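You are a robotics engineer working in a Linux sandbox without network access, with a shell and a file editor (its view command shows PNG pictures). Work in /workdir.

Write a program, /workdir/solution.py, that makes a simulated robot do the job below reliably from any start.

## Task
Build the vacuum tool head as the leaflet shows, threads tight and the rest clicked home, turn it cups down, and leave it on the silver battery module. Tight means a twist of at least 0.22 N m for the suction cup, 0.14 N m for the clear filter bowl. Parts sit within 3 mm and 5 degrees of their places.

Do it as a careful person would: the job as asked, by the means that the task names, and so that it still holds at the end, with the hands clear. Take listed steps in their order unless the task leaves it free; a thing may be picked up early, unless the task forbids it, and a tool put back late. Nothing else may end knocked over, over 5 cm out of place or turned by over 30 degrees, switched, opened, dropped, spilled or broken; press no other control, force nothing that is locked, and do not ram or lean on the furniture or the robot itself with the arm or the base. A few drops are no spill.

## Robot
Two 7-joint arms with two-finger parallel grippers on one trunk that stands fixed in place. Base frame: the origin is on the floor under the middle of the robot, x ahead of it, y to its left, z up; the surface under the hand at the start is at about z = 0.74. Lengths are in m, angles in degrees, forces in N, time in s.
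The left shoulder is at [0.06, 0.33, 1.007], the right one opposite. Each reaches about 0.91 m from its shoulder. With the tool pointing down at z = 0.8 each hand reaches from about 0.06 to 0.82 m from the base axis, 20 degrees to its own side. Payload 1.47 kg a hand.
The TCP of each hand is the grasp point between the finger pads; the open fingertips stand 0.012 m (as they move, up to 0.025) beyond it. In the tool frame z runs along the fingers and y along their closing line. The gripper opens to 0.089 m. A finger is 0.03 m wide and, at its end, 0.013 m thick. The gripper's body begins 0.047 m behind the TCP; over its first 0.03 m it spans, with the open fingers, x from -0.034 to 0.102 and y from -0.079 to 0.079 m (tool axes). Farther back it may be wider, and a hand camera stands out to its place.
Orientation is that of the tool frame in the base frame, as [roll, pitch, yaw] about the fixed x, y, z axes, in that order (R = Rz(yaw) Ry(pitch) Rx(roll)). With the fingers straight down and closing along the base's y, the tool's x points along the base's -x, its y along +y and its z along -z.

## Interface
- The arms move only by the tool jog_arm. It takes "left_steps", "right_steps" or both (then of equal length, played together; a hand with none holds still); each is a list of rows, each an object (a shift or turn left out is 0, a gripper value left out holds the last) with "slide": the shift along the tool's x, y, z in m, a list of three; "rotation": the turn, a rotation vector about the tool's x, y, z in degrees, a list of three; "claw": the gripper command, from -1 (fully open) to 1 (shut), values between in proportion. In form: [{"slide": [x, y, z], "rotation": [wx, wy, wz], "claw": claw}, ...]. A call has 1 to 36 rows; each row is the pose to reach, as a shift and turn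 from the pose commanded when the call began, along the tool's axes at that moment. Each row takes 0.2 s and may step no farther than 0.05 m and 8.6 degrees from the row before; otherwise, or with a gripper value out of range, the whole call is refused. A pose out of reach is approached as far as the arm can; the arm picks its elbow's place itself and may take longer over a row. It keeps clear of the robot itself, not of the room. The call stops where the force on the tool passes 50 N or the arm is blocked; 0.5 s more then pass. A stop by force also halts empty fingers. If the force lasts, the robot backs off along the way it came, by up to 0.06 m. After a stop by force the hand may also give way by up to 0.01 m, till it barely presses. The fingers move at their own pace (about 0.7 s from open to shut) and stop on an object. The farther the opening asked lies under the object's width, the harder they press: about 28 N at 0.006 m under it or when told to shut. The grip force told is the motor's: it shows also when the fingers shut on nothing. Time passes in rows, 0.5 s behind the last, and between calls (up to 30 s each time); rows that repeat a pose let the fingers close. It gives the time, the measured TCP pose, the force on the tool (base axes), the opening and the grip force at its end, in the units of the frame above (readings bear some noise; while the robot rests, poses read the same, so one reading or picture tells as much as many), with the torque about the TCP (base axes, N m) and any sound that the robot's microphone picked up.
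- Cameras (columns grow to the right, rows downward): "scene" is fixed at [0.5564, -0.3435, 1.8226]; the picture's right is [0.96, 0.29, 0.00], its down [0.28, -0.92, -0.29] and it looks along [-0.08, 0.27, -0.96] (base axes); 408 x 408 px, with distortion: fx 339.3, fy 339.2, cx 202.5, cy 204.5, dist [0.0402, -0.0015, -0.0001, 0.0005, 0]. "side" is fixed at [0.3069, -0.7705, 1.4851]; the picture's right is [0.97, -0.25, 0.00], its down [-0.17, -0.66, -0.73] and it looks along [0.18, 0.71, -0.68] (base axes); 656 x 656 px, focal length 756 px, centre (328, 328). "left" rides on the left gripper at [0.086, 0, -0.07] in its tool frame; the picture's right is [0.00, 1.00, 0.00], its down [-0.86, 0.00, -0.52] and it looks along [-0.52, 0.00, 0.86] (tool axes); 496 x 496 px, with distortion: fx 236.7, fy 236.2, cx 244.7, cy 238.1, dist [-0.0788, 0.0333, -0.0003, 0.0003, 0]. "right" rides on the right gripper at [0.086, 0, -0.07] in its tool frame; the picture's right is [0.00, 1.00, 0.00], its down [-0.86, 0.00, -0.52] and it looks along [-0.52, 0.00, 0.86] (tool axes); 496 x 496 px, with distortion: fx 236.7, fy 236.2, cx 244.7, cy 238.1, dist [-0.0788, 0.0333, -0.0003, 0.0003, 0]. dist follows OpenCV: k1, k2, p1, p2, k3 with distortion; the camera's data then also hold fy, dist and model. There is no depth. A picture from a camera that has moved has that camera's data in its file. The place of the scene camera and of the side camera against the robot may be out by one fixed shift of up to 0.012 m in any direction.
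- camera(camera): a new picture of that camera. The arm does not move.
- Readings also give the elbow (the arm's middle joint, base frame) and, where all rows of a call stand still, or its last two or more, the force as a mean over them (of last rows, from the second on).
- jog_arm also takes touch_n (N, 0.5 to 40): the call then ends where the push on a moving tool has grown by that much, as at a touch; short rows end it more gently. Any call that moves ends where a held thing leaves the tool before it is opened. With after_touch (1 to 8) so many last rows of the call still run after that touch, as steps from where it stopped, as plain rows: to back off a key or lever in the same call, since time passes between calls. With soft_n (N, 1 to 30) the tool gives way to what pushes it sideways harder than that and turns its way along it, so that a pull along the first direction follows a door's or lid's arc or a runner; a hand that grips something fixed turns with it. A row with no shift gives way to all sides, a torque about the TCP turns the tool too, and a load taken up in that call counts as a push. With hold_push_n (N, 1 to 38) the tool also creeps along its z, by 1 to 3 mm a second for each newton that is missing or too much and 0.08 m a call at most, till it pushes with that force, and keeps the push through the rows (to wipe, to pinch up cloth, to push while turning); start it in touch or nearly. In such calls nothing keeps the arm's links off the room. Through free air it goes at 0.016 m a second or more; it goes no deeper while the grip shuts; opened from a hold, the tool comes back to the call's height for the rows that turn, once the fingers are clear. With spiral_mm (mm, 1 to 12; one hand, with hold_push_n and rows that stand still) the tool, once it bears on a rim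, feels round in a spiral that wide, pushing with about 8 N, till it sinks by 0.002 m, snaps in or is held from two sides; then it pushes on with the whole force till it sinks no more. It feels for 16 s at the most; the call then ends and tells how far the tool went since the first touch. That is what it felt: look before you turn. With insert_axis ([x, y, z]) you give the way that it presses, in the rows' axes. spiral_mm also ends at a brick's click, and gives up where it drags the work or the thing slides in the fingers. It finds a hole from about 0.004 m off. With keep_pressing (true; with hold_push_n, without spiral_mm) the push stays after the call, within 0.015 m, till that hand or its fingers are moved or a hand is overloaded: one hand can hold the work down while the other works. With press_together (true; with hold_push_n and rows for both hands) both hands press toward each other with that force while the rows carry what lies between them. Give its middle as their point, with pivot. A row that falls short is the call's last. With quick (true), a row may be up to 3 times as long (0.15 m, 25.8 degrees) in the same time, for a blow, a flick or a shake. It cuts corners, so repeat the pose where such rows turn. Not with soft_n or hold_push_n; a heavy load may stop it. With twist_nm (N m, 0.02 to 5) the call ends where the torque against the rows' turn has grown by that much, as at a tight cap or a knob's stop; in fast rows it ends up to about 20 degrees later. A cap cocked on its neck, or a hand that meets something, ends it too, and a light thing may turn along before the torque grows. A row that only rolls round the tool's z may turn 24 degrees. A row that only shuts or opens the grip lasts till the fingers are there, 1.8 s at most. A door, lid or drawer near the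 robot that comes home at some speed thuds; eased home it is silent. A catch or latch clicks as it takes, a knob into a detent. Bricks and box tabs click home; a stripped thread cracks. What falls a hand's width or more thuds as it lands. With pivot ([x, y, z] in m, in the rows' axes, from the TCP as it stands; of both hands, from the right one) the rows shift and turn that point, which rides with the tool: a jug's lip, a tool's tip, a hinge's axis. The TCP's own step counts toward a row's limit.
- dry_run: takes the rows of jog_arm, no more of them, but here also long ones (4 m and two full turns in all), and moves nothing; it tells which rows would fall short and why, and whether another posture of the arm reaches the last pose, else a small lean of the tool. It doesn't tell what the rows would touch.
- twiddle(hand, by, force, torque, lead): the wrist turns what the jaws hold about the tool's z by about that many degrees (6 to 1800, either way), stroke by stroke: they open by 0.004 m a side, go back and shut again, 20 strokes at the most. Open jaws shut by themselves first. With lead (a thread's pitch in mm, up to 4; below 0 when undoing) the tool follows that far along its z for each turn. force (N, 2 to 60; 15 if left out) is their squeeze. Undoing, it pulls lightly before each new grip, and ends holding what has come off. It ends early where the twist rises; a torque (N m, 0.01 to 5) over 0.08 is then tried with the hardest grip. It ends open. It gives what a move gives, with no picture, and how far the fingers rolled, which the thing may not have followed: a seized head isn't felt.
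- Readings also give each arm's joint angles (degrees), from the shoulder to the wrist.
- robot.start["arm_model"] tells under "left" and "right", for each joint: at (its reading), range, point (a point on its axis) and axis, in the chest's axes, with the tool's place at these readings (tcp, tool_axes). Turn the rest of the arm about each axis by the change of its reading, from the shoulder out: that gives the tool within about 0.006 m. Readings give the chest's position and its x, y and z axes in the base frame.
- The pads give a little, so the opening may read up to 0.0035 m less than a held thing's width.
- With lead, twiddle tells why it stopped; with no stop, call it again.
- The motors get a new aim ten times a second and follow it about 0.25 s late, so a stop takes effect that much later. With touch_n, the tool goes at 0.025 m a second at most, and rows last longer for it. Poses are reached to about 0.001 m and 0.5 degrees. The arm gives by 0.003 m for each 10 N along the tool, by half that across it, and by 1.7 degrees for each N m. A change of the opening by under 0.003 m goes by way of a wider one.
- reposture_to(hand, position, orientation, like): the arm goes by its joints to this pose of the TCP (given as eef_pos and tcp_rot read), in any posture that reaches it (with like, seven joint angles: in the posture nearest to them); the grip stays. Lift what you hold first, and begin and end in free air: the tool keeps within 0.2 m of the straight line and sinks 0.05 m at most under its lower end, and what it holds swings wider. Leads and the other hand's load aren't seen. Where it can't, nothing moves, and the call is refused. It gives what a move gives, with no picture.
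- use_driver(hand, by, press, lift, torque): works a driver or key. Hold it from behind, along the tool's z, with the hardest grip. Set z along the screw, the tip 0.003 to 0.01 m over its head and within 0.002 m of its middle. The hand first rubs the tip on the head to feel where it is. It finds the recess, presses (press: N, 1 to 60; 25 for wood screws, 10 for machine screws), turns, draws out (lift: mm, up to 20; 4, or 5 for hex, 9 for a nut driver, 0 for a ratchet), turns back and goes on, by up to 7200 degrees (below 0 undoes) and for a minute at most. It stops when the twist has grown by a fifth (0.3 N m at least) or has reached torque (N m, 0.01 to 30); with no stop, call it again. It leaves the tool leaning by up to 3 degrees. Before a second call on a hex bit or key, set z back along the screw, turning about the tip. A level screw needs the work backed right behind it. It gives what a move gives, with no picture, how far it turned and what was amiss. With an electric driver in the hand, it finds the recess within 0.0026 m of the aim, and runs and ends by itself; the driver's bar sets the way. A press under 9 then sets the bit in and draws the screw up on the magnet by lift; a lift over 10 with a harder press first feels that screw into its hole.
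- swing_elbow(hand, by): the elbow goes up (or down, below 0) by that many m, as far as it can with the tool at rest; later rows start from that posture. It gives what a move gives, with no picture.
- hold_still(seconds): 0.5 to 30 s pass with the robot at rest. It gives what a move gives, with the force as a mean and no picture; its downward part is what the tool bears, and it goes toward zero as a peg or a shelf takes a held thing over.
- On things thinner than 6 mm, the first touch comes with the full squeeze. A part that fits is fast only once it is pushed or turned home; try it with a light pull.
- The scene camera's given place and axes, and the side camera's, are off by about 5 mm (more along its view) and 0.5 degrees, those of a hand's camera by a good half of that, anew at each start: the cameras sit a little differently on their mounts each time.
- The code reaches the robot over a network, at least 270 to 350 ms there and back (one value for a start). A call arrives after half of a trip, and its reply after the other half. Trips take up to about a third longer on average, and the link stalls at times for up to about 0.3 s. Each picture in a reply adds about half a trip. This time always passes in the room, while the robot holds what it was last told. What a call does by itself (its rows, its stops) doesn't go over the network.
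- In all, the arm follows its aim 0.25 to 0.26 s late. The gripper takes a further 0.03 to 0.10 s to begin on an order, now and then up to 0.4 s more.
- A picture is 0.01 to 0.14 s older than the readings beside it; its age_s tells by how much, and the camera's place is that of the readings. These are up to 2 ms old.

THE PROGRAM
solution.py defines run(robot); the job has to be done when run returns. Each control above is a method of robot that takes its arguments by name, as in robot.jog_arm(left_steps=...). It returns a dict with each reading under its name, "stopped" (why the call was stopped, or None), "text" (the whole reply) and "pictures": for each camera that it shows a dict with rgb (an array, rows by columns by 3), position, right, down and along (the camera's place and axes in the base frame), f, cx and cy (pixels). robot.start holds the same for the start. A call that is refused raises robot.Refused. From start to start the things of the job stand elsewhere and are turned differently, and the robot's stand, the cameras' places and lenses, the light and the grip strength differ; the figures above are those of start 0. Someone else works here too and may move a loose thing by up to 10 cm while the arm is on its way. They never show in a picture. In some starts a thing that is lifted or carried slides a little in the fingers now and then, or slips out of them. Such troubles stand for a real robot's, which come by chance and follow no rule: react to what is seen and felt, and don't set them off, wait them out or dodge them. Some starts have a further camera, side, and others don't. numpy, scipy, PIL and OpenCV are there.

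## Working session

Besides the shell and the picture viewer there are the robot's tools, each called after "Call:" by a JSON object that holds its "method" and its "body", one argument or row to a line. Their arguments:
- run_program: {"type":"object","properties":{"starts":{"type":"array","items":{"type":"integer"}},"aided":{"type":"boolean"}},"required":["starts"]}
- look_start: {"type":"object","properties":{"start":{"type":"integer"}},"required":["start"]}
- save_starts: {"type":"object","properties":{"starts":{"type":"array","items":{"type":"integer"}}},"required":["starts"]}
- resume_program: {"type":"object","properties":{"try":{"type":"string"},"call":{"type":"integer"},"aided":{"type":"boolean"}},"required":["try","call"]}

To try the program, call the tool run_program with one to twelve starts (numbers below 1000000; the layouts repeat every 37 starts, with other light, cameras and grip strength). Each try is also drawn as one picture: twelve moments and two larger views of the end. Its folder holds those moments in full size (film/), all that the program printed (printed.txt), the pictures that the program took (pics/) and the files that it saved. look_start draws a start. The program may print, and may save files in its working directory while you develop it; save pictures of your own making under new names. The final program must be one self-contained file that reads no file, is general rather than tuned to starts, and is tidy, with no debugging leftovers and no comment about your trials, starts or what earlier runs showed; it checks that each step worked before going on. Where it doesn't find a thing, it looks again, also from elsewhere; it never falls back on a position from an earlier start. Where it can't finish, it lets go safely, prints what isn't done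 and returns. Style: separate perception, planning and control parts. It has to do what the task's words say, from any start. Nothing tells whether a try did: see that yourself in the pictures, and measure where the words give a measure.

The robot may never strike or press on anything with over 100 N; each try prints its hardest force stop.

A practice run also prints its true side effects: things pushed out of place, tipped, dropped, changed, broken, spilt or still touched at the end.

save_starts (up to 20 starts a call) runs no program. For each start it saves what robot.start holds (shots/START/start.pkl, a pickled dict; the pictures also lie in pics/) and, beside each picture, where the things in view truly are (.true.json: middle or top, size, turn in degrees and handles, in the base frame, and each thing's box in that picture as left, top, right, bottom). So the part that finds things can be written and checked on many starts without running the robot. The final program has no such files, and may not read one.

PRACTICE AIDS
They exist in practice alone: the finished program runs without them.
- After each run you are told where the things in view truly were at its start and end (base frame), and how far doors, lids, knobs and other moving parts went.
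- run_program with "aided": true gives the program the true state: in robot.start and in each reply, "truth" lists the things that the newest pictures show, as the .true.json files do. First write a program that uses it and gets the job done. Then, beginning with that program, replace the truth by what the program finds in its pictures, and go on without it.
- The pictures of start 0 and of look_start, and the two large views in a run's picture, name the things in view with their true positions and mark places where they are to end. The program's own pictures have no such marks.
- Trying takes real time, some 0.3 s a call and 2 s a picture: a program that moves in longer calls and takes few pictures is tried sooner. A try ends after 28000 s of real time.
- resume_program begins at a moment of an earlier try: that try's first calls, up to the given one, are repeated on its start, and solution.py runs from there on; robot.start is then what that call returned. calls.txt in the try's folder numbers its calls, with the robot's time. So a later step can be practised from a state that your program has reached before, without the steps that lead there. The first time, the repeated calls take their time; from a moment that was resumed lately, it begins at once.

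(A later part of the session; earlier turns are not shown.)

Call:
{"method": "run_program", "body": {
  "starts": [212,213,214,215,216,217,218,219,220,221,222,223],
  "aided": true
}}

```text
start 212: the program ran to its end; ended at 1704 s after 782 calls; force stops 0; side effects: none; picture: runs/036_start212/film.png
truly, at the start (base frame, m): silver battery module top [0.56, -0.35, 0.837], turned -90.0 degrees; tool head frame middle [0.521, -0.025, 0.778], turned -90.0 degrees; red spacer middle [0.62, 0.102, 0.76], turned -91.0 degrees; red spacer middle [0.538, 0.231, 0.76], turned 127.0 degrees; red spacer middle [0.41, 0.059, 0.76], turned -31.0 degrees; red spacer middle [0.586, 0.169, 0.76], turned -143.0 degrees; white filter middle [0.707, -0.022, 0.752], turned 2.0 degrees; suction cup middle [0.587, 0.278, 0.758], turned -179.0 degrees; suction cup middle [0.477, 0.328, 0.758], turned 75.0 degrees; suction cup middle [0.628, -0.024, 0.758], turned 18.0 degrees; suction cup middle [0.76, 0.191, 0.758], turned -71.0 degrees; clear filter bowl middle [0.637, 0.049, 0.759], turned 123.0 degrees; yellow ejector middle [0.737, -0.154, 0.757], turned -179.0 degrees; black silencer middle [0.692, 0.13, 0.752], turned 110.0 degrees; orange tipped sensor middle [0.671, -0.129, 0.758], turned 131.0 degrees; orange tipped sensor middle [0.74, 0.033, 0.758], turned 170.0 degrees
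truly, at the end (base frame, m): silver battery module top [0.56, -0.35, 0.837], turned -90.0 degrees; tool head frame middle [0.56, -0.35, 0.902], turned 90.0 degrees; red spacer middle [0.527, -0.433, 0.893], turned 102.0 degrees; red spacer middle [0.594, -0.268, 0.893], turned -99.0 degrees; red spacer middle [0.594, -0.432, 0.893], turned 23.0 degrees; red spacer middle [0.526, -0.268, 0.893], turned -159.0 degrees; white filter middle [0.56, -0.377, 0.892], turned -15.0 degrees; suction cup middle [0.595, -0.432, 0.855], turned 68.0 degrees; suction cup middle [0.525, -0.268, 0.855], turned -166.0 degrees; suction cup middle [0.527, -0.432, 0.855], turned -148.0 degrees; suction cup middle [0.593, -0.268, 0.855], turned 23.0 degrees; clear filter bowl middle [0.56, -0.376, 0.894], turned 107.0 degrees; yellow ejector middle [0.56, -0.314, 0.895], turned -137.0 degrees; black silencer middle [0.56, -0.314, 0.874], turned -84.0 degrees; orange tipped sensor middle [0.523, -0.341, 0.895], turned -117.0 degrees; orange tipped sensor middle [0.597, -0.341, 0.895], turned 168.0 degrees
Trying again, as the black silencer is not where it was.
The head is built and stands on the module.
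cpu 102

start 213: the program ran to its end; ended at 1638 s after 771 calls; force stops 0; side effects: none; picture: runs/036_start213/film.png
truly, at the start (base frame, m): silver battery module top [0.51, -0.25, 0.837], turned -90.0 degrees; tool head frame middle [0.417, 0.05, 0.778], turned 99.0 degrees; red spacer middle [0.469, 0.298, 0.76], turned 118.0 degrees; red spacer middle [0.363, 0.452, 0.76], turned 45.0 degrees; red spacer middle [0.721, -0.003, 0.76], turned 175.0 degrees; red spacer middle [0.535, 0.206, 0.76], turned 131.0 degrees; white filter middle [0.426, 0.357, 0.752], turned -114.0 degrees; suction cup middle [0.543, 0.328, 0.758], turned 132.0 degrees; suction cup middle [0.697, 0.231, 0.758], turned 112.0 degrees; suction cup middle [0.632, 0.431, 0.758], turned 131.0 degrees; suction cup middle [0.736, 0.14, 0.758], turned 60.0 degrees; clear filter bowl middle [0.54, -0.044, 0.759], turned -155.0 degrees; yellow ejector middle [0.611, 0.222, 0.757], turned 54.0 degrees; black silencer middle [0.603, -0.023, 0.752], turned -139.0 degrees; orange tipped sensor middle [0.396, 0.261, 0.758], turned 156.0 degrees; orange tipped sensor middle [0.698, 0.039, 0.758], turned -37.0 degrees
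truly, at the end (base frame, m): silver battery module top [0.51, -0.25, 0.837], turned -90.0 degrees; tool head frame middle [0.511, -0.25, 0.902], turned -90.0 degrees; red spacer middle [0.545, -0.332, 0.893], turned -48.0 degrees; red spacer middle [0.545, -0.168, 0.893], turned 25.0 degrees; red spacer middle [0.478, -0.332, 0.893], turned -162.0 degrees; red spacer middle [0.478, -0.168, 0.893], turned -89.0 degrees; white filter middle [0.511, -0.224, 0.892], turned 165.0 degrees; suction cup middle [0.545, -0.168, 0.855], turned 166.0 degrees; suction cup middle [0.477, -0.168, 0.855], turned 178.0 degrees; suction cup middle [0.546, -0.332, 0.855], turned 160.0 degrees; suction cup middle [0.478, -0.332, 0.855], turned -149.0 degrees; clear filter bowl middle [0.511, -0.224, 0.894], turned 108.0 degrees; yellow ejector middle [0.512, -0.286, 0.895], turned -64.0 degrees; black silencer middle [0.512, -0.286, 0.874], turned 119.0 degrees; orange tipped sensor middle [0.548, -0.259, 0.895], turned -103.0 degrees; orange tipped sensor middle [0.474, -0.259, 0.895], turned 26.0 degrees
Trying again, as the black silencer is not where it was.
The head is built and stands on the module.
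cpu 99

start 214: the program ran to its end; ended at 1534 s after 701 calls; force stops 0; side effects: none; picture: runs/036_start214/film.png
truly, at the start (base frame, m): silver battery module top [0.56, -0.3, 0.837], turned -90.0 degrees; tool head frame middle [0.466, 0.049, 0.778], turned 0.0 degrees; red spacer middle [0.455, -0.086, 0.76], turned 7.0 degrees; red spacer middle [0.73, 0.287, 0.76], turned 37.0 degrees; red spacer middle [0.73, 0.113, 0.76], turned -8.0 degrees; red spacer middle [0.671, 0.203, 0.76], turned -33.0 degrees; white filter middle [0.583, -0.047, 0.752], turned 71.0 degrees; suction cup middle [0.611, 0.239, 0.758], turned -76.0 degrees; suction cup middle [0.422, 0.341, 0.758], turned -18.0 degrees; suction cup middle [0.453, 0.147, 0.758], turned -88.0 degrees; suction cup middle [0.758, -0.104, 0.758], turned -107.0 degrees; clear filter bowl middle [0.769, 0.017, 0.759], turned 42.0 degrees; yellow ejector middle [0.628, 0.068, 0.757], turned 55.0 degrees; black silencer middle [0.539, -0.062, 0.752], turned 48.0 degrees; orange tipped sensor middle [0.642, -0.08, 0.758], turned -80.0 degrees; orange tipped sensor middle [0.605, 0.167, 0.758], turned -23.0 degrees
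truly, at the end (base frame, m): silver battery module top [0.56, -0.3, 0.837], turned -90.0 degrees; tool head frame middle [0.559, -0.3, 0.902], turned -91.0 degrees; red spacer middle [0.595, -0.219, 0.893], turned -113.0 degrees; red spacer middle [0.593, -0.383, 0.893], turned -96.0 degrees; red spacer middle [0.524, -0.382, 0.893], turned -83.0 degrees; red spacer middle [0.527, -0.218, 0.893], turned -31.0 degrees; white filter middle [0.56, -0.275, 0.892], turned -166.0 degrees; suction cup middle [0.594, -0.219, 0.855], turned -114.0 degrees; suction cup middle [0.592, -0.383, 0.855], turned -168.0 degrees; suction cup middle [0.526, -0.218, 0.855], turned -130.0 degrees; suction cup middle [0.524, -0.382, 0.855], turned 154.0 degrees; clear filter bowl middle [0.56, -0.274, 0.894], turned 111.0 degrees; yellow ejector middle [0.559, -0.336, 0.895], turned -78.0 degrees; black silencer middle [0.559, -0.336, 0.874], turned -135.0 degrees; orange tipped sensor middle [0.522, -0.309, 0.895], turned -63.0 degrees; orange tipped sensor middle [0.596, -0.31, 0.895], turned 3.0 degrees
Trying again, as the clear filter bowl is not where it was.
The head is built and stands on the module.
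cpu 100

start 215: the program ran to its end; ended at 1464 s after 699 calls; force stops 0; side effects: none; picture: runs/036_start215/film.png
truly, at the start (base frame, m): silver battery module top [0.46, -0.35, 0.837], turned -90.0 degrees; tool head frame middle [0.391, -0.028, 0.778], turned -91.0 degrees; red spacer middle [0.459, 0.267, 0.76], turned -47.0 degrees; red spacer middle [0.561, 0.235, 0.76], turned 91.0 degrees; red spacer middle [0.303, -0.04, 0.76], turned 59.0 degrees; red spacer middle [0.52, 0.329, 0.76], turned -43.0 degrees; white filter middle [0.61, -0.149, 0.752], turned 169.0 degrees; suction cup middle [0.553, 0.132, 0.758], turned -76.0 degrees; suction cup middle [0.347, 0.252, 0.758], turned -81.0 degrees; suction cup middle [0.494, 0.06, 0.758], turned 100.0 degrees; suction cup middle [0.504, -0.011, 0.758], turned 146.0 degrees; clear filter bowl middle [0.479, -0.156, 0.759], turned 16.0 degrees; yellow ejector middle [0.632, -0.027, 0.757], turned -9.0 degrees; black silencer middle [0.584, -0.186, 0.752], turned -179.0 degrees; orange tipped sensor middle [0.586, -0.024, 0.758], turned 99.0 degrees; orange tipped sensor middle [0.404, 0.116, 0.758], turned 19.0 degrees
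truly, at the end (base frame, m): silver battery module top [0.46, -0.35, 0.837], turned -90.0 degrees; tool head frame middle [0.461, -0.349, 0.902], turned 90.0 degrees; red spacer middle [0.428, -0.267, 0.893], turned 111.0 degrees; red spacer middle [0.496, -0.267, 0.893], turned -54.0 degrees; red spacer middle [0.426, -0.431, 0.893], turned -73.0 degrees; red spacer middle [0.494, -0.431, 0.893], turned 78.0 degrees; white filter middle [0.461, -0.376, 0.892], turned 165.0 degrees; suction cup middle [0.427, -0.267, 0.855], turned -24.0 degrees; suction cup middle [0.495, -0.267, 0.855], turned -15.0 degrees; suction cup middle [0.495, -0.431, 0.855], turned 131.0 degrees; suction cup middle [0.427, -0.431, 0.855], turned 82.0 degrees; clear filter bowl middle [0.461, -0.375, 0.894], turned -131.0 degrees; yellow ejector middle [0.461, -0.313, 0.895], turned 36.0 degrees; black silencer middle [0.461, -0.313, 0.874], turned 153.0 degrees; orange tipped sensor middle [0.498, -0.34, 0.895], turned -109.0 degrees; orange tipped sensor middle [0.424, -0.34, 0.895], turned 28.0 degrees
The head is built and stands on the module.
cpu 82

start 216: the program ran to its end; ended at 1589 s after 740 calls; force stops 0; side effects: none; picture: runs/036_start216/film.png
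truly, at the start (base frame, m): silver battery module top [0.56, -0.3, 0.837], turned -90.0 degrees; tool head frame middle [0.5, 0.011, 0.778], turned -95.0 degrees; red spacer middle [0.612, 0.183, 0.76], turned 159.0 degrees; red spacer middle [0.433, 0.276, 0.76], turned 153.0 degrees; red spacer middle [0.685, 0.137, 0.76], turned -93.0 degrees; red spacer middle [0.425, 0.194, 0.76], turned 17.0 degrees; white filter middle [0.591, 0.047, 0.752], turned 17.0 degrees; suction cup middle [0.776, 0.078, 0.758], turned 117.0 degrees; suction cup middle [0.667, 0.038, 0.758], turned 179.0 degrees; suction cup middle [0.622, -0.041, 0.758], turned 150.0 degrees; suction cup middle [0.511, 0.239, 0.758], turned 104.0 degrees; clear filter bowl middle [0.698, 0.191, 0.759], turned 2.0 degrees; yellow ejector middle [0.479, 0.405, 0.757], turned -38.0 degrees; black silencer middle [0.408, 0.003, 0.752], turned -91.0 degrees; orange tipped sensor middle [0.638, 0.127, 0.758], turned 52.0 degrees; orange tipped sensor middle [0.723, 0.023, 0.758], turned -144.0 degrees
truly, at the end (base frame, m): silver battery module top [0.56, -0.3, 0.837], turned -90.0 degrees; tool head frame middle [0.561, -0.3, 0.902], turned 90.0 degrees; red spacer middle [0.527, -0.382, 0.893], turned -160.0 degrees; red spacer middle [0.595, -0.217, 0.893], turned -121.0 degrees; red spacer middle [0.527, -0.217, 0.893], turned 68.0 degrees; red spacer middle [0.596, -0.381, 0.893], turned -22.0 degrees; white filter middle [0.561, -0.326, 0.892], turned -57.0 degrees; suction cup middle [0.595, -0.218, 0.855], turned 44.0 degrees; suction cup middle [0.527, -0.218, 0.855], turned 59.0 degrees; suction cup middle [0.527, -0.382, 0.855], turned 62.0 degrees; suction cup middle [0.595, -0.382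, 0.855], turned 129.0 degrees; clear filter bowl middle [0.561, -0.326, 0.894], turned -143.0 degrees; yellow ejector middle [0.561, -0.264, 0.895], turned 51.0 degrees; black silencer middle [0.561, -0.264, 0.874], turned 103.0 degrees; orange tipped sensor middle [0.524, -0.291, 0.895], turned -29.0 degrees; orange tipped sensor middle [0.598, -0.291, 0.895], turned 129.0 degrees
Trying again, as the left hand did not get there: it fell short.
The head is built and stands on the module.
cpu 89

start 217: the program ran to its end; ended at 1510 s after 695 calls; force stops 0; side effects: none; picture: runs/036_start217/film.png
truly, at the start (base frame, m): silver battery module top [0.61, -0.3, 0.837], turned -90.0 degrees; tool head frame middle [0.536, 0.006, 0.778], turned 2.0 degrees; red spacer middle [0.696, 0.307, 0.76], turned -88.0 degrees; red spacer middle [0.552, 0.21, 0.76], turned 60.0 degrees; red spacer middle [0.493, 0.26, 0.76], turned -155.0 degrees; red spacer middle [0.648, 0.092, 0.76], turned 88.0 degrees; white filter middle [0.478, 0.203, 0.752], turned 7.0 degrees; suction cup middle [0.832, 0.204, 0.758], turned 29.0 degrees; suction cup middle [0.524, 0.31, 0.758], turned 86.0 degrees; suction cup middle [0.513, 0.112, 0.758], turned 69.0 degrees; suction cup middle [0.644, 0.241, 0.758], turned 120.0 degrees; clear filter bowl middle [0.698, -0.071, 0.759], turned -93.0 degrees; yellow ejector middle [0.736, -0.171, 0.757], turned 118.0 degrees; black silencer middle [0.541, 0.259, 0.752], turned 6.0 degrees; orange tipped sensor middle [0.597, -0.11, 0.758], turned -139.0 degrees; orange tipped sensor middle [0.666, 0.16, 0.758], turned 64.0 degrees
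truly, at the end (base frame, m): silver battery module top [0.61, -0.3, 0.837], turned -90.0 degrees; tool head frame middle [0.61, -0.301, 0.902], turned 90.0 degrees; red spacer middle [0.645, -0.219, 0.893], turned -174.0 degrees; red spacer middle [0.576, -0.382, 0.893], turned 61.0 degrees; red spacer middle [0.644, -0.382, 0.893], turned -54.0 degrees; red spacer middle [0.577, -0.219, 0.893], turned 76.0 degrees; white filter middle [0.61, -0.327, 0.892], turned 93.0 degrees; suction cup middle [0.645, -0.219, 0.855], turned -53.0 degrees; suction cup middle [0.577, -0.218, 0.855], turned -78.0 degrees; suction cup middle [0.576, -0.382, 0.855], turned -92.0 degrees; suction cup middle [0.644, -0.383, 0.855], turned -130.0 degrees; clear filter bowl middle [0.61, -0.327, 0.894], turned 12.0 degrees; yellow ejector middle [0.611, -0.265, 0.895], turned -108.0 degrees; black silencer middle [0.611, -0.265, 0.874], turned 81.0 degrees; orange tipped sensor middle [0.647, -0.292, 0.895], turned -7.0 degrees; orange tipped sensor middle [0.573, -0.291, 0.895], turned 90.0 degrees
Trying again, as the right hand shut to 0 mm instead of 18.
The head is built and stands on the module.
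cpu 104

start 218: the program ran to its end; ended at 1601 s after 751 calls; force stops 0; side effects: none; picture: runs/036_start218/film.png
truly, at the start (base frame, m): silver battery module top [0.61, -0.2, 0.837], turned -90.0 degrees; tool head frame middle [0.558, 0.14, 0.778], turned -98.0 degrees; red spacer middle [0.525, 0.338, 0.76], turned -150.0 degrees; red spacer middle [0.483, 0.308, 0.76], turned -162.0 degrees; red spacer middle [0.621, -0.005, 0.76], turned -118.0 degrees; red spacer middle [0.696, 0.117, 0.76], turned -42.0 degrees; white filter middle [0.457, 0.06, 0.752], turned 111.0 degrees; suction cup middle [0.63, 0.336, 0.758], turned 152.0 degrees; suction cup middle [0.699, 0.02, 0.758], turned 77.0 degrees; suction cup middle [0.828, 0.089, 0.758], turned -97.0 degrees; suction cup middle [0.473, 0.45, 0.758], turned 0.0 degrees; clear filter bowl middle [0.606, 0.466, 0.759], turned 168.0 degrees; yellow ejector middle [0.736, -0.057, 0.757], turned 70.0 degrees; black silencer middle [0.56, 0.444, 0.752], turned 78.0 degrees; orange tipped sensor middle [0.699, 0.19, 0.758], turned -2.0 degrees; orange tipped sensor middle [0.836, 0.164, 0.758], turned 174.0 degrees
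truly, at the end (base frame, m): silver battery module top [0.61, -0.2, 0.837], turned -90.0 degrees; tool head frame middle [0.61, -0.2, 0.902], turned 90.0 degrees; red spacer middle [0.576, -0.118, 0.893], turned 150.0 degrees; red spacer middle [0.644, -0.282, 0.893], turned 159.0 degrees; red spacer middle [0.645, -0.118, 0.893], turned -146.0 degrees; red spacer middle [0.576, -0.281, 0.893], turned 28.0 degrees; white filter middle [0.61, -0.227, 0.892], turned -124.0 degrees; suction cup middle [0.576, -0.282, 0.855], turned 76.0 degrees; suction cup middle [0.576, -0.118, 0.855], turned 158.0 degrees; suction cup middle [0.644, -0.118, 0.855], turned -47.0 degrees; suction cup middle [0.644, -0.282, 0.855], turned -115.0 degrees; clear filter bowl middle [0.61, -0.226, 0.894], turned 60.0 degrees; yellow ejector middle [0.61, -0.164, 0.895], turned -75.0 degrees; black silencer middle [0.61, -0.164, 0.874], turned -50.0 degrees; orange tipped sensor middle [0.573, -0.191, 0.895], turned -19.0 degrees; orange tipped sensor middle [0.647, -0.191, 0.895], turned 176.0 degrees
The head is built and stands on the module.
cpu 83

start 219: the program ran to its end; ended at 1459 s after 636 calls; force stops 0; side effects: none; picture: runs/036_start219/film.png
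truly, at the start (base frame, m): silver battery module top [0.46, -0.25, 0.837], turned -90.0 degrees; tool head frame middle [0.376, 0.066, 0.778], turned 0.0 degrees; red spacer middle [0.554, 0.415, 0.76], turned -109.0 degrees; red spacer middle [0.394, 0.259, 0.76], turned 88.0 degrees; red spacer middle [0.356, 0.309, 0.76], turned 57.0 degrees; red spacer middle [0.425, 0.323, 0.76], turned -22.0 degrees; white filter middle [0.311, 0.233, 0.752], turned -17.0 degrees; suction cup middle [0.636, 0.391, 0.758], turned -17.0 degrees; suction cup middle [0.352, 0.384, 0.758], turned 74.0 degrees; suction cup middle [0.538, 0.134, 0.758], turned 38.0 degrees; suction cup middle [0.451, 0.236, 0.758], turned 148.0 degrees; clear filter bowl middle [0.674, -0.022, 0.759], turned -14.0 degrees; yellow ejector middle [0.458, 0.145, 0.757], turned 114.0 degrees; black silencer middle [0.553, 0.258, 0.752], turned -17.0 degrees; orange tipped sensor middle [0.579, 0.187, 0.758], turned -8.0 degrees; orange tipped sensor middle [0.661, -0.069, 0.758], turned -57.0 degrees
truly, at the end (base frame, m): silver battery module top [0.46, -0.25, 0.837], turned -90.0 degrees; tool head frame middle [0.46, -0.249, 0.902], turned 90.0 degrees; red spacer middle [0.494, -0.168, 0.893], turned -134.0 degrees; red spacer middle [0.494, -0.331, 0.893], turned 21.0 degrees; red spacer middle [0.426, -0.331, 0.893], turned 70.0 degrees; red spacer middle [0.426, -0.167, 0.893], turned 146.0 degrees; white filter middle [0.46, -0.276, 0.892], turned 125.0 degrees; suction cup middle [0.494, -0.167, 0.855], turned 8.0 degrees; suction cup middle [0.426, -0.167, 0.855], turned -70.0 degrees; suction cup middle [0.426, -0.331, 0.855], turned -50.0 degrees; suction cup middle [0.494,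 -0.331, 0.855], turned -142.0 degrees; clear filter bowl middle [0.46, -0.275, 0.894], turned -44.0 degrees; yellow ejector middle [0.46, -0.213, 0.895], turned -36.0 degrees; black silencer middle [0.46, -0.213, 0.874], turned 132.0 degrees; orange tipped sensor middle [0.423, -0.24, 0.895], turned 161.0 degrees; orange tipped sensor middle [0.497, -0.24, 0.895], turned 83.0 degrees
The head is built and stands on the module.
cpu 79

start 220: the program ran to its end; ended at 1457 s after 697 calls; force stops 0; side effects: none; picture: runs/036_start220/film.png
truly, at the start (base frame, m): silver battery module top [0.51, -0.2, 0.837], turned -90.0 degrees; tool head frame middle [0.432, 0.119, 0.778], turned 92.0 degrees; red spacer middle [0.544, 0.252, 0.76], turned 77.0 degrees; red spacer middle [0.537, 0.421, 0.76], turned 71.0 degrees; red spacer middle [0.388, 0.277, 0.76], turned 26.0 degrees; red spacer middle [0.44, 0.331, 0.76], turned 80.0 degrees; white filter middle [0.484, 0.468, 0.752], turned 163.0 degrees; suction cup middle [0.647, 0.289, 0.758], turned -179.0 degrees; suction cup middle [0.718, 0.288, 0.758], turned 171.0 degrees; suction cup middle [0.579, 0.164, 0.758], turned -70.0 degrees; suction cup middle [0.689, 0.399, 0.758], turned -83.0 degrees; clear filter bowl middle [0.652, 0.191, 0.759], turned 103.0 degrees; yellow ejector middle [0.478, 0.375, 0.757], turned 47.0 degrees; black silencer middle [0.595, -0.008, 0.752], turned -174.0 degrees; orange tipped sensor middle [0.548, 0.029, 0.758], turned 92.0 degrees; orange tipped sensor middle [0.723, 0.072, 0.758], turned 141.0 degrees
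truly, at the end (base frame, m): tool head frame middle [0.511, -0.2, 0.902], turned -90.0 degrees; red spacer middle [0.477, -0.118, 0.893], turned -47.0 degrees; red spacer middle [0.476, -0.281, 0.893], turned -42.0 degrees; red spacer middle [0.545, -0.118, 0.893], turned -2.0 degrees; red spacer middle [0.544, -0.281, 0.893], turned -85.0 degrees; white filter middle [0.51, -0.175, 0.892], turned -123.0 degrees; suction cup middle [0.477, -0.118, 0.855], turned 84.0 degrees; suction cup middle [0.477, -0.282, 0.855], turned 44.0 degrees; suction cup middle [0.545, -0.118, 0.855], turned -26.0 degrees; suction cup middle [0.545, -0.282, 0.855], turned -27.0 degrees; clear filter bowl middle [0.511, -0.174, 0.894], turned 118.0 degrees; yellow ejector middle [0.511, -0.236, 0.895], turned -37.0 degrees; black silencer middle [0.511, -0.236, 0.874], turned -95.0 degrees; orange tipped sensor middle [0.548, -0.209, 0.895], turned -80.0 degrees; orange tipped sensor middle [0.474, -0.209, 0.895], turned -156.0 degrees; silver battery module middle [0.51, -0.2, 0.794], turned -90.0 degrees
The head is built and stands on the module.
cpu 80

start 221: the program ran to its end; ended at 1509 s after 717 calls; force stops 0; side effects: none; picture: runs/036_start221/film.png
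truly, at the start (base frame, m): silver battery module top [0.46, -0.25, 0.837], turned -90.0 degrees; tool head frame middle [0.38, 0.084, 0.778], turned 89.0 degrees; red spacer middle [0.528, 0.012, 0.76], turned -90.0 degrees; red spacer middle [0.496, 0.329, 0.76], turned 163.0 degrees; red spacer middle [0.328, 0.234, 0.76], turned 112.0 degrees; red spacer middle [0.3, 0.176, 0.76], turned 3.0 degrees; white filter middle [0.505, -0.04, 0.752], turned -170.0 degrees; suction cup middle [0.584, 0.337, 0.758], turned 78.0 degrees; suction cup middle [0.382, 0.223, 0.758], turned -96.0 degrees; suction cup middle [0.562, 0.072, 0.758], turned -157.0 degrees; suction cup middle [0.337, 0.417, 0.758], turned -23.0 degrees; clear filter bowl middle [0.483, 0.046, 0.759], turned -101.0 degrees; yellow ejector middle [0.559, 0.259, 0.757], turned -166.0 degrees; black silencer middle [0.599, -0.058, 0.752], turned -143.0 degrees; orange tipped sensor middle [0.458, 0.258, 0.758], turned -131.0 degrees; orange tipped sensor middle [0.596, 0.153, 0.758], turned 119.0 degrees
truly, at the end (base frame, m): silver battery module top [0.46, -0.25, 0.837], turned -90.0 degrees; tool head frame middle [0.461, -0.25, 0.902], turned -90.0 degrees; red spacer middle [0.428, -0.167, 0.893], turned 107.0 degrees; red spacer middle [0.427, -0.331, 0.893], turned -131.0 degrees; red spacer middle [0.495, -0.332, 0.893], turned -134.0 degrees; red spacer middle [0.496, -0.167, 0.893], turned 18.0 degrees; white filter middle [0.461, -0.224, 0.892], turned 145.0 degrees; suction cup middle [0.495, -0.332, 0.855], turned -176.0 degrees; suction cup middle [0.495, -0.168, 0.855], turned -39.0 degrees; suction cup middle [0.427, -0.168, 0.855], turned 55.0 degrees; suction cup middle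 [0.427, -0.332, 0.855], turned -51.0 degrees; clear filter bowl middle [0.461, -0.224, 0.894], turned -86.0 degrees; yellow ejector middle [0.461, -0.286, 0.895], turned 143.0 degrees; black silencer middle [0.461, -0.286, 0.874], turned 143.0 degrees; orange tipped sensor middle [0.498, -0.259, 0.895], turned 156.0 degrees; orange tipped sensor middle [0.424, -0.259, 0.895], turned -124.0 degrees
Trying again, as the yellow ejector is not where it was.
The head is built and stands on the module.
cpu 92

start 222: the program ran to its end; ended at 1544 s after 724 calls; force stops 0; side effects: none; picture: runs/036_start222/film.png
truly, at the start (base frame, m): silver battery module top [0.56, -0.35, 0.837], turned -90.0 degrees; tool head frame middle [0.49, -0.02, 0.778], turned -90.0 degrees; red spacer middle [0.631, 0.162, 0.76], turned -143.0 degrees; red spacer middle [0.498, 0.241, 0.76], turned -104.0 degrees; red spacer middle [0.475, 0.125, 0.76], turned 179.0 degrees; red spacer middle [0.678, -0.097, 0.76], turned -131.0 degrees; white filter middle [0.623, -0.053, 0.752], turned 139.0 degrees; suction cup middle [0.437, 0.267, 0.758], turned -175.0 degrees; suction cup middle [0.579, 0.222, 0.758], turned -112.0 degrees; suction cup middle [0.67, 0.036, 0.758], turned -37.0 degrees; suction cup middle [0.469, 0.354, 0.758], turned -162.0 degrees; clear filter bowl middle [0.401, 0.088, 0.759], turned -24.0 degrees; yellow ejector middle [0.574, 0.307, 0.757], turned -49.0 degrees; black silencer middle [0.586, -0.153, 0.752], turned -110.0 degrees; orange tipped sensor middle [0.615, 0.114, 0.758], turned -66.0 degrees; orange tipped sensor middle [0.399, -0.004, 0.758], turned 128.0 degrees
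truly, at the end (base frame, m): silver battery module top [0.56, -0.35, 0.837], turned -90.0 degrees; tool head frame middle [0.561, -0.35, 0.902], turned 90.0 degrees; red spacer middle [0.528, -0.268, 0.893], turned -160.0 degrees; red spacer middle [0.595, -0.432, 0.893], turned 118.0 degrees; red spacer middle [0.527, -0.432, 0.893], turned 178.0 degrees; red spacer middle [0.596, -0.268, 0.893], turned 151.0 degrees; white filter middle [0.561, -0.377, 0.892], turned -159.0 degrees; suction cup middle [0.596, -0.268, 0.855], turned 72.0 degrees; suction cup middle [0.595, -0.432, 0.855], turned -6.0 degrees; suction cup middle [0.528, -0.268, 0.855], turned -60.0 degrees; suction cup middle [0.527, -0.432, 0.855], turned 66.0 degrees; clear filter bowl middle [0.561, -0.376, 0.894], turned -152.0 degrees; yellow ejector middle [0.561, -0.314, 0.895], turned 46.0 degrees; black silencer middle [0.561, -0.314, 0.874], turned 143.0 degrees; orange tipped sensor middle [0.598, -0.341, 0.895], turned 51.0 degrees; orange tipped sensor middle [0.524, -0.341, 0.895], turned -92.0 degrees
The head is built and stands on the module.
cpu 80

start 223: the program ran to its end; ended at 1586 s after 712 calls; force stops 0; side effects: none; picture: runs/036_start223/film.png
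truly, at the start (base frame, m): silver battery module top [0.56, -0.3, 0.837], turned -90.0 degrees; tool head frame middle [0.473, -0.018, 0.778], turned -93.0 degrees; red spacer middle [0.537, 0.36, 0.76], turned 23.0 degrees; red spacer middle [0.798, 0.248, 0.76], turned -50.0 degrees; red spacer middle [0.45, 0.122, 0.76], turned -67.0 degrees; red spacer middle [0.585, 0.345, 0.76], turned 25.0 degrees; white filter middle [0.512, 0.139, 0.752], turned -66.0 degrees; suction cup middle [0.466, 0.286, 0.758], turned 87.0 degrees; suction cup middle [0.541, 0.422, 0.758], turned 122.0 degrees; suction cup middle [0.655, -0.021, 0.758], turned 98.0 degrees; suction cup middle [0.642, 0.273, 0.758], turned 12.0 degrees; clear filter bowl middle [0.449, 0.224, 0.759], turned -47.0 degrees; yellow ejector middle [0.735, 0.266, 0.757], turned -70.0 degrees; black silencer middle [0.571, -0.066, 0.752], turned -12.0 degrees; orange tipped sensor middle [0.826, 0.292, 0.758], turned 45.0 degrees; orange tipped sensor middle [0.617, 0.211, 0.758], turned -55.0 degrees
truly, at the end (base frame, m): silver battery module top [0.56, -0.3, 0.837], turned -90.0 degrees; tool head frame middle [0.56, -0.3, 0.902], turned 90.0 degrees; red spacer middle [0.526, -0.218, 0.893], turned 55.0 degrees; red spacer middle [0.595, -0.218, 0.893], turned 80.0 degrees; red spacer middle [0.527, -0.382, 0.893], turned 30.0 degrees; red spacer middle [0.594, -0.382, 0.893], turned 3.0 degrees; white filter middle [0.56, -0.327, 0.892], turned 70.0 degrees; suction cup middle [0.594, -0.382, 0.855], turned 161.0 degrees; suction cup middle [0.594, -0.218, 0.855], turned 159.0 degrees; suction cup middle [0.526, -0.382, 0.855], turned 140.0 degrees; suction cup middle [0.526, -0.218,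 0.855], turned -84.0 degrees; clear filter bowl middle [0.56, -0.326, 0.894], turned -93.0 degrees; yellow ejector middle [0.56, -0.264, 0.895], turned 74.0 degrees; black silencer middle [0.56, -0.264, 0.874], turned 12.0 degrees; orange tipped sensor middle [0.597, -0.291, 0.895], turned -43.0 degrees; orange tipped sensor middle [0.523, -0.291, 0.895], turned 82.0 degrees
The head is built and stands on the module.
cpu 82
```

```bash
cd /workdir && cp core9.py solution.py; grep -n 'SETBACK' runs/036_start*/trace.txt | cut -c1-200
```

```text
runs/036_start212/trace.txt:213:   # SETBACK the black silencer is not where it was
runs/036_start213/trace.txt:186:   # SETBACK the black silencer is not where it was
runs/036_start214/trace.txt:77:   # SETBACK the clear filter bowl is not where it was
runs/036_start216/trace.txt:669:   # SETBACK the left hand did not get there: it fell short
runs/036_start217/trace.txt:57:   # SETBACK the right hand shut to 0 mm instead of 18
runs/036_start221/trace.txt:157:   # SETBACK the yellow ejector is not where it was
```

```bash
cd /workdir && sed -n 652,672p runs/036_start216/trace.txt | cut -c1-330; echo; sed -n 44,60p runs/036_start217/trace.txt | cut -c1-260; grep -n 'found white\|examined' runs/036_start217/trace.txt | head; for s in 212:213 213:186 214:77 221:157; do sed -n "$((${s#*:}-7)),$((${s#*:}+1))p" runs/036_start${s%:*}/trace.txt | grep '#' | cut -c1-200; done
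```

```text
480 l jog_arm screw_down>wind_back>roll  t=1081 p[538.3  77.5 846.4] r[-179.9, 0.2, 122.7] F[-0.4  0.   0.7] T[0.02, -0.03, -0.03] o52.1 g0  
481 l jog_arm screw_down>wind_back>move  t=1082 p[537.7  76.9 843.8] r[-179.9, 0.2, 122.5] F[-0.9  0.  -0.8] T[0.02, 0.01, 0.02] o52.1 g0  
482 l jog_arm screw_down>grasp>set_opening  t=1084 p[538.3  77.5 844.5] r[179.5, 0.1, 122.1] F[ 0.6  0.8 -0. ] T[0.02, -0.05, -0.01] o38.8 g28  
483 l jog_arm tighten_held>screw_down>roll {'twist_nm': 0.35200000000000004} t=1089 p[538.7  77.2 844.5] r[179.6, -0.3, 108.3] F[ 1.9  1.4 -0.3] T[0.01, 0.02, -0.06] o38.8 g28  stopped in row 11 (left hand): the torque grew by the amount asked; th
   # stroke 14 to go 0 snug True stopped True [1.9, 1.4, -0.3] [0.01, 0.02, -0.06] z 844.5 
484 l jog_arm tighten_held>screw_down>set_opening  t=1091 p[538.7  77.1 844.4] r[179.6, -0.3, 108.3] F[0.  0.1 0. ] T[0.0, 0.02, 0.01] o51.4 g0  
485 r jog_arm tighten>tighten_held>set_opening  t=1092 p[433.4 -73.8 847.7] r[180.0, -25.1, 34.4] F[-0.1 -0.2 -0.2] T[0.0, -0.01, 0.0] o56.0 g0  
486 l jog_arm tighten_held>rise>move  t=1094 p[537.5  76.3 909.6] r[179.6, -0.2, 108.3] F[ 0.3  0.7 -0.5] T[0.0, -0.01, 0.02] o51.4 g0  
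487 r jog_arm tighten_held>rise>move  t=1096 p[434.  -73.5 910.5] r[180.0, -25.2, 34.4] F[ 0.3 -0.2 -0.2] T[0.0, 0.0, -0.01] o56.0 g0  
488 l camera tighten>confirm>look 
   # frame [ 0.06 -0.41 -0.29] 0.90 850
   # sits suction cup [ 0.25  0.26 66.39] [67] 0.94 220
489 r jog_arm choose>park>travel  t=1103 p[ 329.8 -480.  1049.7] r[180.0, 0.2, -29.8] F[-0.3  0.   0.7] T[-0.02, -0.02, 0.01] o56.0 g0  
   # TIGHTEN suction cup (82, -34) right (np.int64(20), np.int64(-150)) [460.34  96.58 836.93] -30.223245242725184 [ 0.71 -0.41 -0.57] -2.7750000000000004
490 l jog_arm tighten_held>close_on>travel  t=1107 p[488.4  89.6 909.3] r[179.7, -35.3, 19.7] F[0.4 0.9 0.3] T[-0.01, 0.02, 0.03] o55.6 g0  
491 l jog_arm tighten_held>close_on>travel  t=1110 p[459.3  94.8 910.4] r[179.8, -55.0, -29.5] F[ 0.1 -1.   0.7] T[0.01, 0.0, -0.01] o55.6 g0  
492 l jog_arm close_on>travel>move {'touch_n': 6} t=1111 p[459.4  94.7 910.4] r[179.9, -55.0, -29.6] F[ 0.1  0.1 -0.2] T[0.0, -0.01, 0.05] o55.6 g0 left hand out of reach, approached as far as the arm can: row 1 (row 1: joint 5, 7 at its end (1 is at the shoulder); short by 0.008 m and 1.0 degrees) 
   # SETBACK the left hand did not get there: it fell short
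   # frame [0.489, 0.004, 0.778] y-102.0 t0 [0.74, 0.816]
493 l jog_arm park>unwind>move  t=1115 p[ 457.8  460.2 1023.5] r[179.8, -55.1, 18.3] F[ 0.4 -0.3 -0.3] T[0.01, 0.03, 0.01] o55.6 g0  
494 l jog_arm park>unwind>move  t=1117 p[ 461.3  550.8 1050.1] r[180.0, -55.1, 29.8] F[-0.6  0.9  0. ] T[-0.05, 0.0, 0.01] o55.6 g0  

   # found clear filter bowl [696.18 -70.9  759.01] 0.91 [0. 0. 1.]
   # found red spacer [492.68 260.68 760.01] 0.87 [0. 0. 1.]
   # found red spacer [695.22 307.14 760.01] 0.85 [0. 0. 1.]
   # found red spacer [647.32  92.56 760.01] 0.82 [0. 0. 1.]
   # found white filter [477.89 203.1  752.01] 0.81 [0. 0. 1.]
   # found red spacer [551.17 210.56 760.01] 0.75 [0. 0. 1.]
   # TAKE white filter right [477.89 203.1  740.01] yaw 52 z [ 0.  0. -1.] cost 0.23
33 r jog_arm take>sight>travel  t=96 p[477.  202.7 909.5] r[-179.8, 0.3, 52.0] F[ 0.1 -0.1  0.2] T[-0.04, -0.03, 0.01] o33.6 g0  
34 r jog_arm sight>travel>move {'touch_n': 6} t=100 p[478.4 203.9 822. ] r[-179.7, -0.2, 51.6] F[ 0.7 -0.3 -1.2] T[0.02, 0.01, 0.0] o33.6 g0  
35 r camera take>sight>look 
   # seen [ 0.4  -1.17] 0.67
36 r jog_arm fetch>take>descend {'touch_n': 5} t=105 p[478.2 201.  771.6] r[179.9, -0.3, 52.1] F[ 0.6 -0.7  0.4] T[0.02, 0.03, 0.01] o33.6 g0  
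37 r jog_arm take>grasp>set_opening  t=106 p[478.2 201.1 771.8] r[179.9, -0.3, 52.1] F[ 0.1 -0.2 -0.1] T[0.01, 0.0, 0.02] o0.1 g23  
   # SETBACK the right hand shut to 0 mm instead of 18
   # frame [0.536, 0.006, 0.778] y2.0 t0 [0.74, 0.816]
38 r jog_arm clear_hands>withdraw>set_opening  t=107 p[478.2 201.1 771.7] r[179.9, -0.3, 52.1] F[-0.  -0.1  0.1] T[0.02, 0.01, 0.0] o8.0 g0  
39 r jog_arm withdraw>rise>move  t=110 p[478.8 202.7 912.1] r[179.9, -0.3, 52.1] F[ 0.1 -0.7 -0.4] T[0.02, 0.01, -0.01] o8.0 g0  
48:   # found white filter [477.89 203.1  752.01] 0.81 [0. 0. 1.]
90:   # found white filter [435.42 139.88 752.01] 0.90 [0. 0. 1.]
   # TAKE black silencer left [692.57 130.02 740.01] yaw -18 z [ 0.  0. -1.] cost 0.50
   # seen [ 5.55 10.54] 0.00
   # found black silencer [682.02  39.83 752.01] 0.99 [0. 0. 1.]
   # SETBACK the black silencer is not where it was
   # frame [0.528, -0.022, 0.778] y-90.0 t0 [0.74, 0.816]
   # sits yellow ejector [ 0.02 -0.08 27.96] [27] 0.90 192
   # TAKE black silencer left [602.43 -22.79 740.01] yaw -33 z [ 0.  0. -1.] cost 0.22
   # seen [-5.51  5.24] 0.00
   # found black silencer [641.3  -65.48 752.01] 1.00 [0. 0. 1.]
   # SETBACK the black silencer is not where it was
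   # frame [0.419, 0.049, 0.778] y98.0 t0 [0.74, 0.816]
   # frame [ 0.2  -0.08  0.11] 0.90 719
   # sits white filter [ 0.02 -0.33 33.93] [34] 0.92 163
   # TAKE clear filter bowl right [768.55  17.35 740.01] yaw 26 z [ 0.38  0.19 -0.91] cost 0.96
   # seen [8. 4.] 0.00
   # SETBACK the clear filter bowl is not where it was
   # frame [0.466, 0.049, 0.778] y0.0 t0 [0.74, 0.816]
   # TAKE yellow ejector left [559.2  258.42 740.  ] yaw -8 z [ 0.  0. -1.] cost 0.32
   # seen [2.8  3.99] 0.00
   # SETBACK the yellow ejector is not where it was
   # frame [0.382, 0.083, 0.778] y92.0 t0 [0.74, 0.816]
```

```bash
cd /workdir && sed -n 1,215p core9.py; grep -n -i 'DEV\b\|note(\|hook\|trial\|start [0-9]\|open(\|pickle' core9.py; wc core9.py
```

```text
"""Builds the vacuum tool head from its loose parts and sets it, cups down, on the battery module.

Sections: geometry, what the things look like, perception, planning, control, and the job itself.
Lengths are in metres and angles in degrees; model dimensions are written in millimetres.
"""
from dataclasses import dataclass, field
from functools import cached_property, lru_cache
from itertools import cycle, product

import cv2
import numpy as np
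from scipy.spatial.transform import Rotation

MM = 1e-3
BENCH_Z = 0.74
UP = np.array([0.0, 0.0, 1.0])


class Setback(Exception):
    """A step did not work out; it can be tried again after a new look."""


# ======================================================================================
# Geometry
# ======================================================================================

def turn(axis, degrees):
    return Rotation.from_euler(axis, degrees, degrees=True).as_matrix()


def heading(vector):
    return float(np.degrees(np.arctan2(vector[1], vector[0])))


def wrap(degrees):
    return (degrees + 180.0) % 360.0 - 180.0


def unit(vectors):
    return vectors / (np.linalg.norm(vectors, axis=-1, keepdims=True) + 1e-12)


def apart(a, b):
    """Horizontal distance between two points."""
    return float(np.hypot(a[0] - b[0], a[1] - b[1]))


class Pose:
    """A rigid placement: position p and rotation matrix R."""

    def __init__(self, p=(0, 0, 0), R=None):
        self.p = np.array(p, float)
        self.R = np.eye(3) if R is None else np.array(R, float)

    def __matmul__(self, other):
        return Pose(self.R @ other.p + self.p, self.R @ other.R)

    def __call__(self, points):
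        return np.asarray(points, float) @ self.R.T + self.p

    def inverse(self):
        return Pose(-self.R.T @ self.p, self.R.T)

    def shifted(self, offset):
        return Pose(self.p + offset, self.R)

    def varied(self, change):
        """This pose shifted by change[:3] and turned about its origin by the vector change[3:] (rad)."""
        return Pose(self.p + change[:3], Rotation.from_rotvec(change[3:]).as_matrix() @ self.R)

    def change_to(self, other):
        return np.r_[other.p - self.p, Rotation.from_matrix(other.R @ self.R.T).as_rotvec()]

    @property
    def yaw(self):
        return heading(self.R[:, 0])


def tool_yaw(pose):
    """The heading of the hand camera's side of a tool pose."""
    return heading(pose.R[:, 1]) + 90


def tool_pose(position, yaw, tilt=0.0):
    """Fingers down, hand camera toward yaw; a tilt swings the fingers toward the camera's side."""
    return Pose(position, turn("z", yaw) @ turn("y", -tilt) @ np.diag([1.0, -1.0, -1.0]))


class Round:
    """A cylinder or cone with its axis along z. Dimensions in millimetres."""

    def __init__(self, z0, z1, r0, r1=None, at=(0, 0), colours=(), rims=(0, 1)):
        self.z0, self.z1, self.r0 = z0 * MM, z1 * MM, r0 * MM
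        self.r1 = self.r0 if r1 is None else r1 * MM
        self.centre = np.array(at, float) * MM
        self.colours, self.rims = colours, rims
        self.slope = (self.r1 - self.r0) / (self.z1 - self.z0)

    def surface(self, angle, share):
        z = share * (self.z1 - self.z0)
        radius = self.r0 + self.slope * z
        return np.c_[self.centre[0] + radius * np.cos(angle), self.centre[1] + radius * np.sin(angle), self.z0 + z]

    @cached_property
    def corners(self):
        angle = np.tile(np.linspace(0, 2 * np.pi, 20, endpoint=False), 2)
        return self.surface(angle, np.repeat([0.0, 1.0], 20))

    def edges(self, eye, step):
        """Points on the rims and on the outline seen from eye, with the edge's direction at each."""
        points, ways = [np.zeros((0, 3))], [np.zeros((0, 3))]
        for end in self.rims:
            angle = np.linspace(0, 2 * np.pi, max(8, int(2 * np.pi * self.r1 / step)), endpoint=False)
            points.append(self.surface(angle, np.full(len(angle), float(end))))
            ways.append(np.c_[-np.sin(angle), np.cos(angle), 0 * angle])
        toward = eye[:2] - self.centre
        cosine = (self.r0 + self.slope * (eye[2] - self.z0)) / (np.hypot(*toward) + 1e-9)
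        if abs(cosine) < 1:
            count = max(1, int((self.z1 - self.z0) / step))
            angle = np.radians(heading(toward)) + np.repeat([-1, 1], count) * np.arccos(cosine)
            points.append(self.surface(angle, np.tile((np.arange(count) + 0.5) / count, 2)))
            ways.append(unit(np.c_[self.slope * np.cos(angle), self.slope * np.sin(angle), np.ones(2 * count)]))
        return np.concatenate(points), np.concatenate(ways)

    def hides(self, eye, points, margin):
        """Which sight lines from the points to the eye cross this solid, grown by the margin."""
        sight = eye - points
        rise = np.where(np.abs(sight[:, 2]) < 1e-9, 1e-9, sight[:, 2])
        ends = np.sort([(self.z0 - margin - points[:, 2]) / rise, (self.z1 + margin - points[:, 2]) / rise], axis=0)
        first, last = np.maximum(ends[0], 0), np.minimum(ends[1], 1)
        radius = self.r0 + margin + self.slope * (points[:, 2] - self.z0)
        offset = points[:, :2] - self.centre
        a = (sight[:, :2] ** 2).sum(1) - (self.slope * rise) ** 2
        b = (offset * sight[:, :2]).sum(1) - radius * self.slope * rise
        c = (offset ** 2).sum(1) - radius ** 2
        t = np.stack([first, last, np.clip(-b / np.where(a == 0, 1e-12, a), first, last)])
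        return (first < last) & ((a * t * t + 2 * b * t + c).min(0) < 0)

    def distance(self, points):
        radial = np.linalg.norm(points[:, :2] - self.centre, axis=1) - max(self.r0, self.r1)
        axial = np.maximum(self.z0 - points[:, 2], points[:, 2] - self.z1)
        return signed_length(np.c_[radial, axial])


class Block:
    """A box along the axes. Dimensions in millimetres; if outlined, its top's edges are used in fits."""

    def __init__(self, low, high, outlined=False):
        self.low, self.high = np.minimum(low, high) * MM, np.maximum(low, high) * MM
        self.outlined, self.colours = outlined, ()

    @cached_property
    def corners(self):
        return self.filled(np.inf)

    def filled(self, step):
        axes = [np.linspace(a, b, 2 + int((b - a) / step)) for a, b in zip(self.low, self.high)]
        return np.stack(np.meshgrid(*axes), -1).reshape(-1, 3)

    def edges(self, eye, step):
        points, ways = [np.zeros((0, 3))], [np.zeros((0, 3))]
        for axis in (0, 1) if self.outlined else ():
            along = np.arange(self.low[axis] + step, self.high[axis], 1.5 * step)
            for side in (self.low, self.high):
                line = np.tile([side[0], side[1], self.high[2]], (len(along), 1))
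                line[:, axis] = along
                points.append(line)
                ways.append(np.tile(np.eye(3)[axis], (len(along), 1)))
        return np.concatenate(points), np.concatenate(ways)

    def hides(self, eye, points, margin):
        sight = eye - points
        sight = np.where(np.abs(sight) < 1e-9, 1e-9, sight)
        a, b = (self.low - margin - points) / sight, (self.high + margin - points) / sight
        return np.maximum(np.minimum(a, b).max(1), 0) < np.minimum(np.maximum(a, b).min(1), 1)

    def distance(self, points):
        return signed_length(np.maximum(self.low - points, points - self.high))


def signed_length(excess):
    return np.linalg.norm(np.maximum(excess, 0), axis=1) + np.minimum(excess.max(1), 0)


@dataclass
class Body:
    """Solids at a pose."""
    solids: list
    pose: Pose

    def hides(self, eye, points, margin):
        back = self.pose.inverse()
        eye, points = back(eye), back(points)
        return np.any([solid.hides(eye, points, margin) for solid in self.solids], axis=0)

    @cached_property
    def corners(self):
        return self.pose(np.concatenate([solid.corners for solid in self.solids]))

    def distance(self, points):
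        points = self.pose.inverse()(points)
        return np.min([solid.distance(points) for solid in self.solids], axis=0)


# ======================================================================================
# What the things look like
# ======================================================================================

OTHER, BENCH, BLACK, GREY, WHITE, METAL, RED, ORANGE, YELLOW, BLUE, UNSEEN = range(11)


@dataclass(eq=False)
class Kind:
    """A kind of part, standing on z = 0 the way it goes onto the turned-over frame."""
    name: str
1735:        trials = [(self.frame, (6, 4, 2.5, 1.5)), (self.frame, (20, 14, 9, 6, 4, 2.5, 1.5))]
1737:            trials += [(self.frame @ Pose(pivot, turn("z", -angle)) @ Pose(-pivot), (10, 7, 4, 2.5, 1.5))
1739:        for guess, reaches in trials:
  2495  13799 119102 core9.py
```

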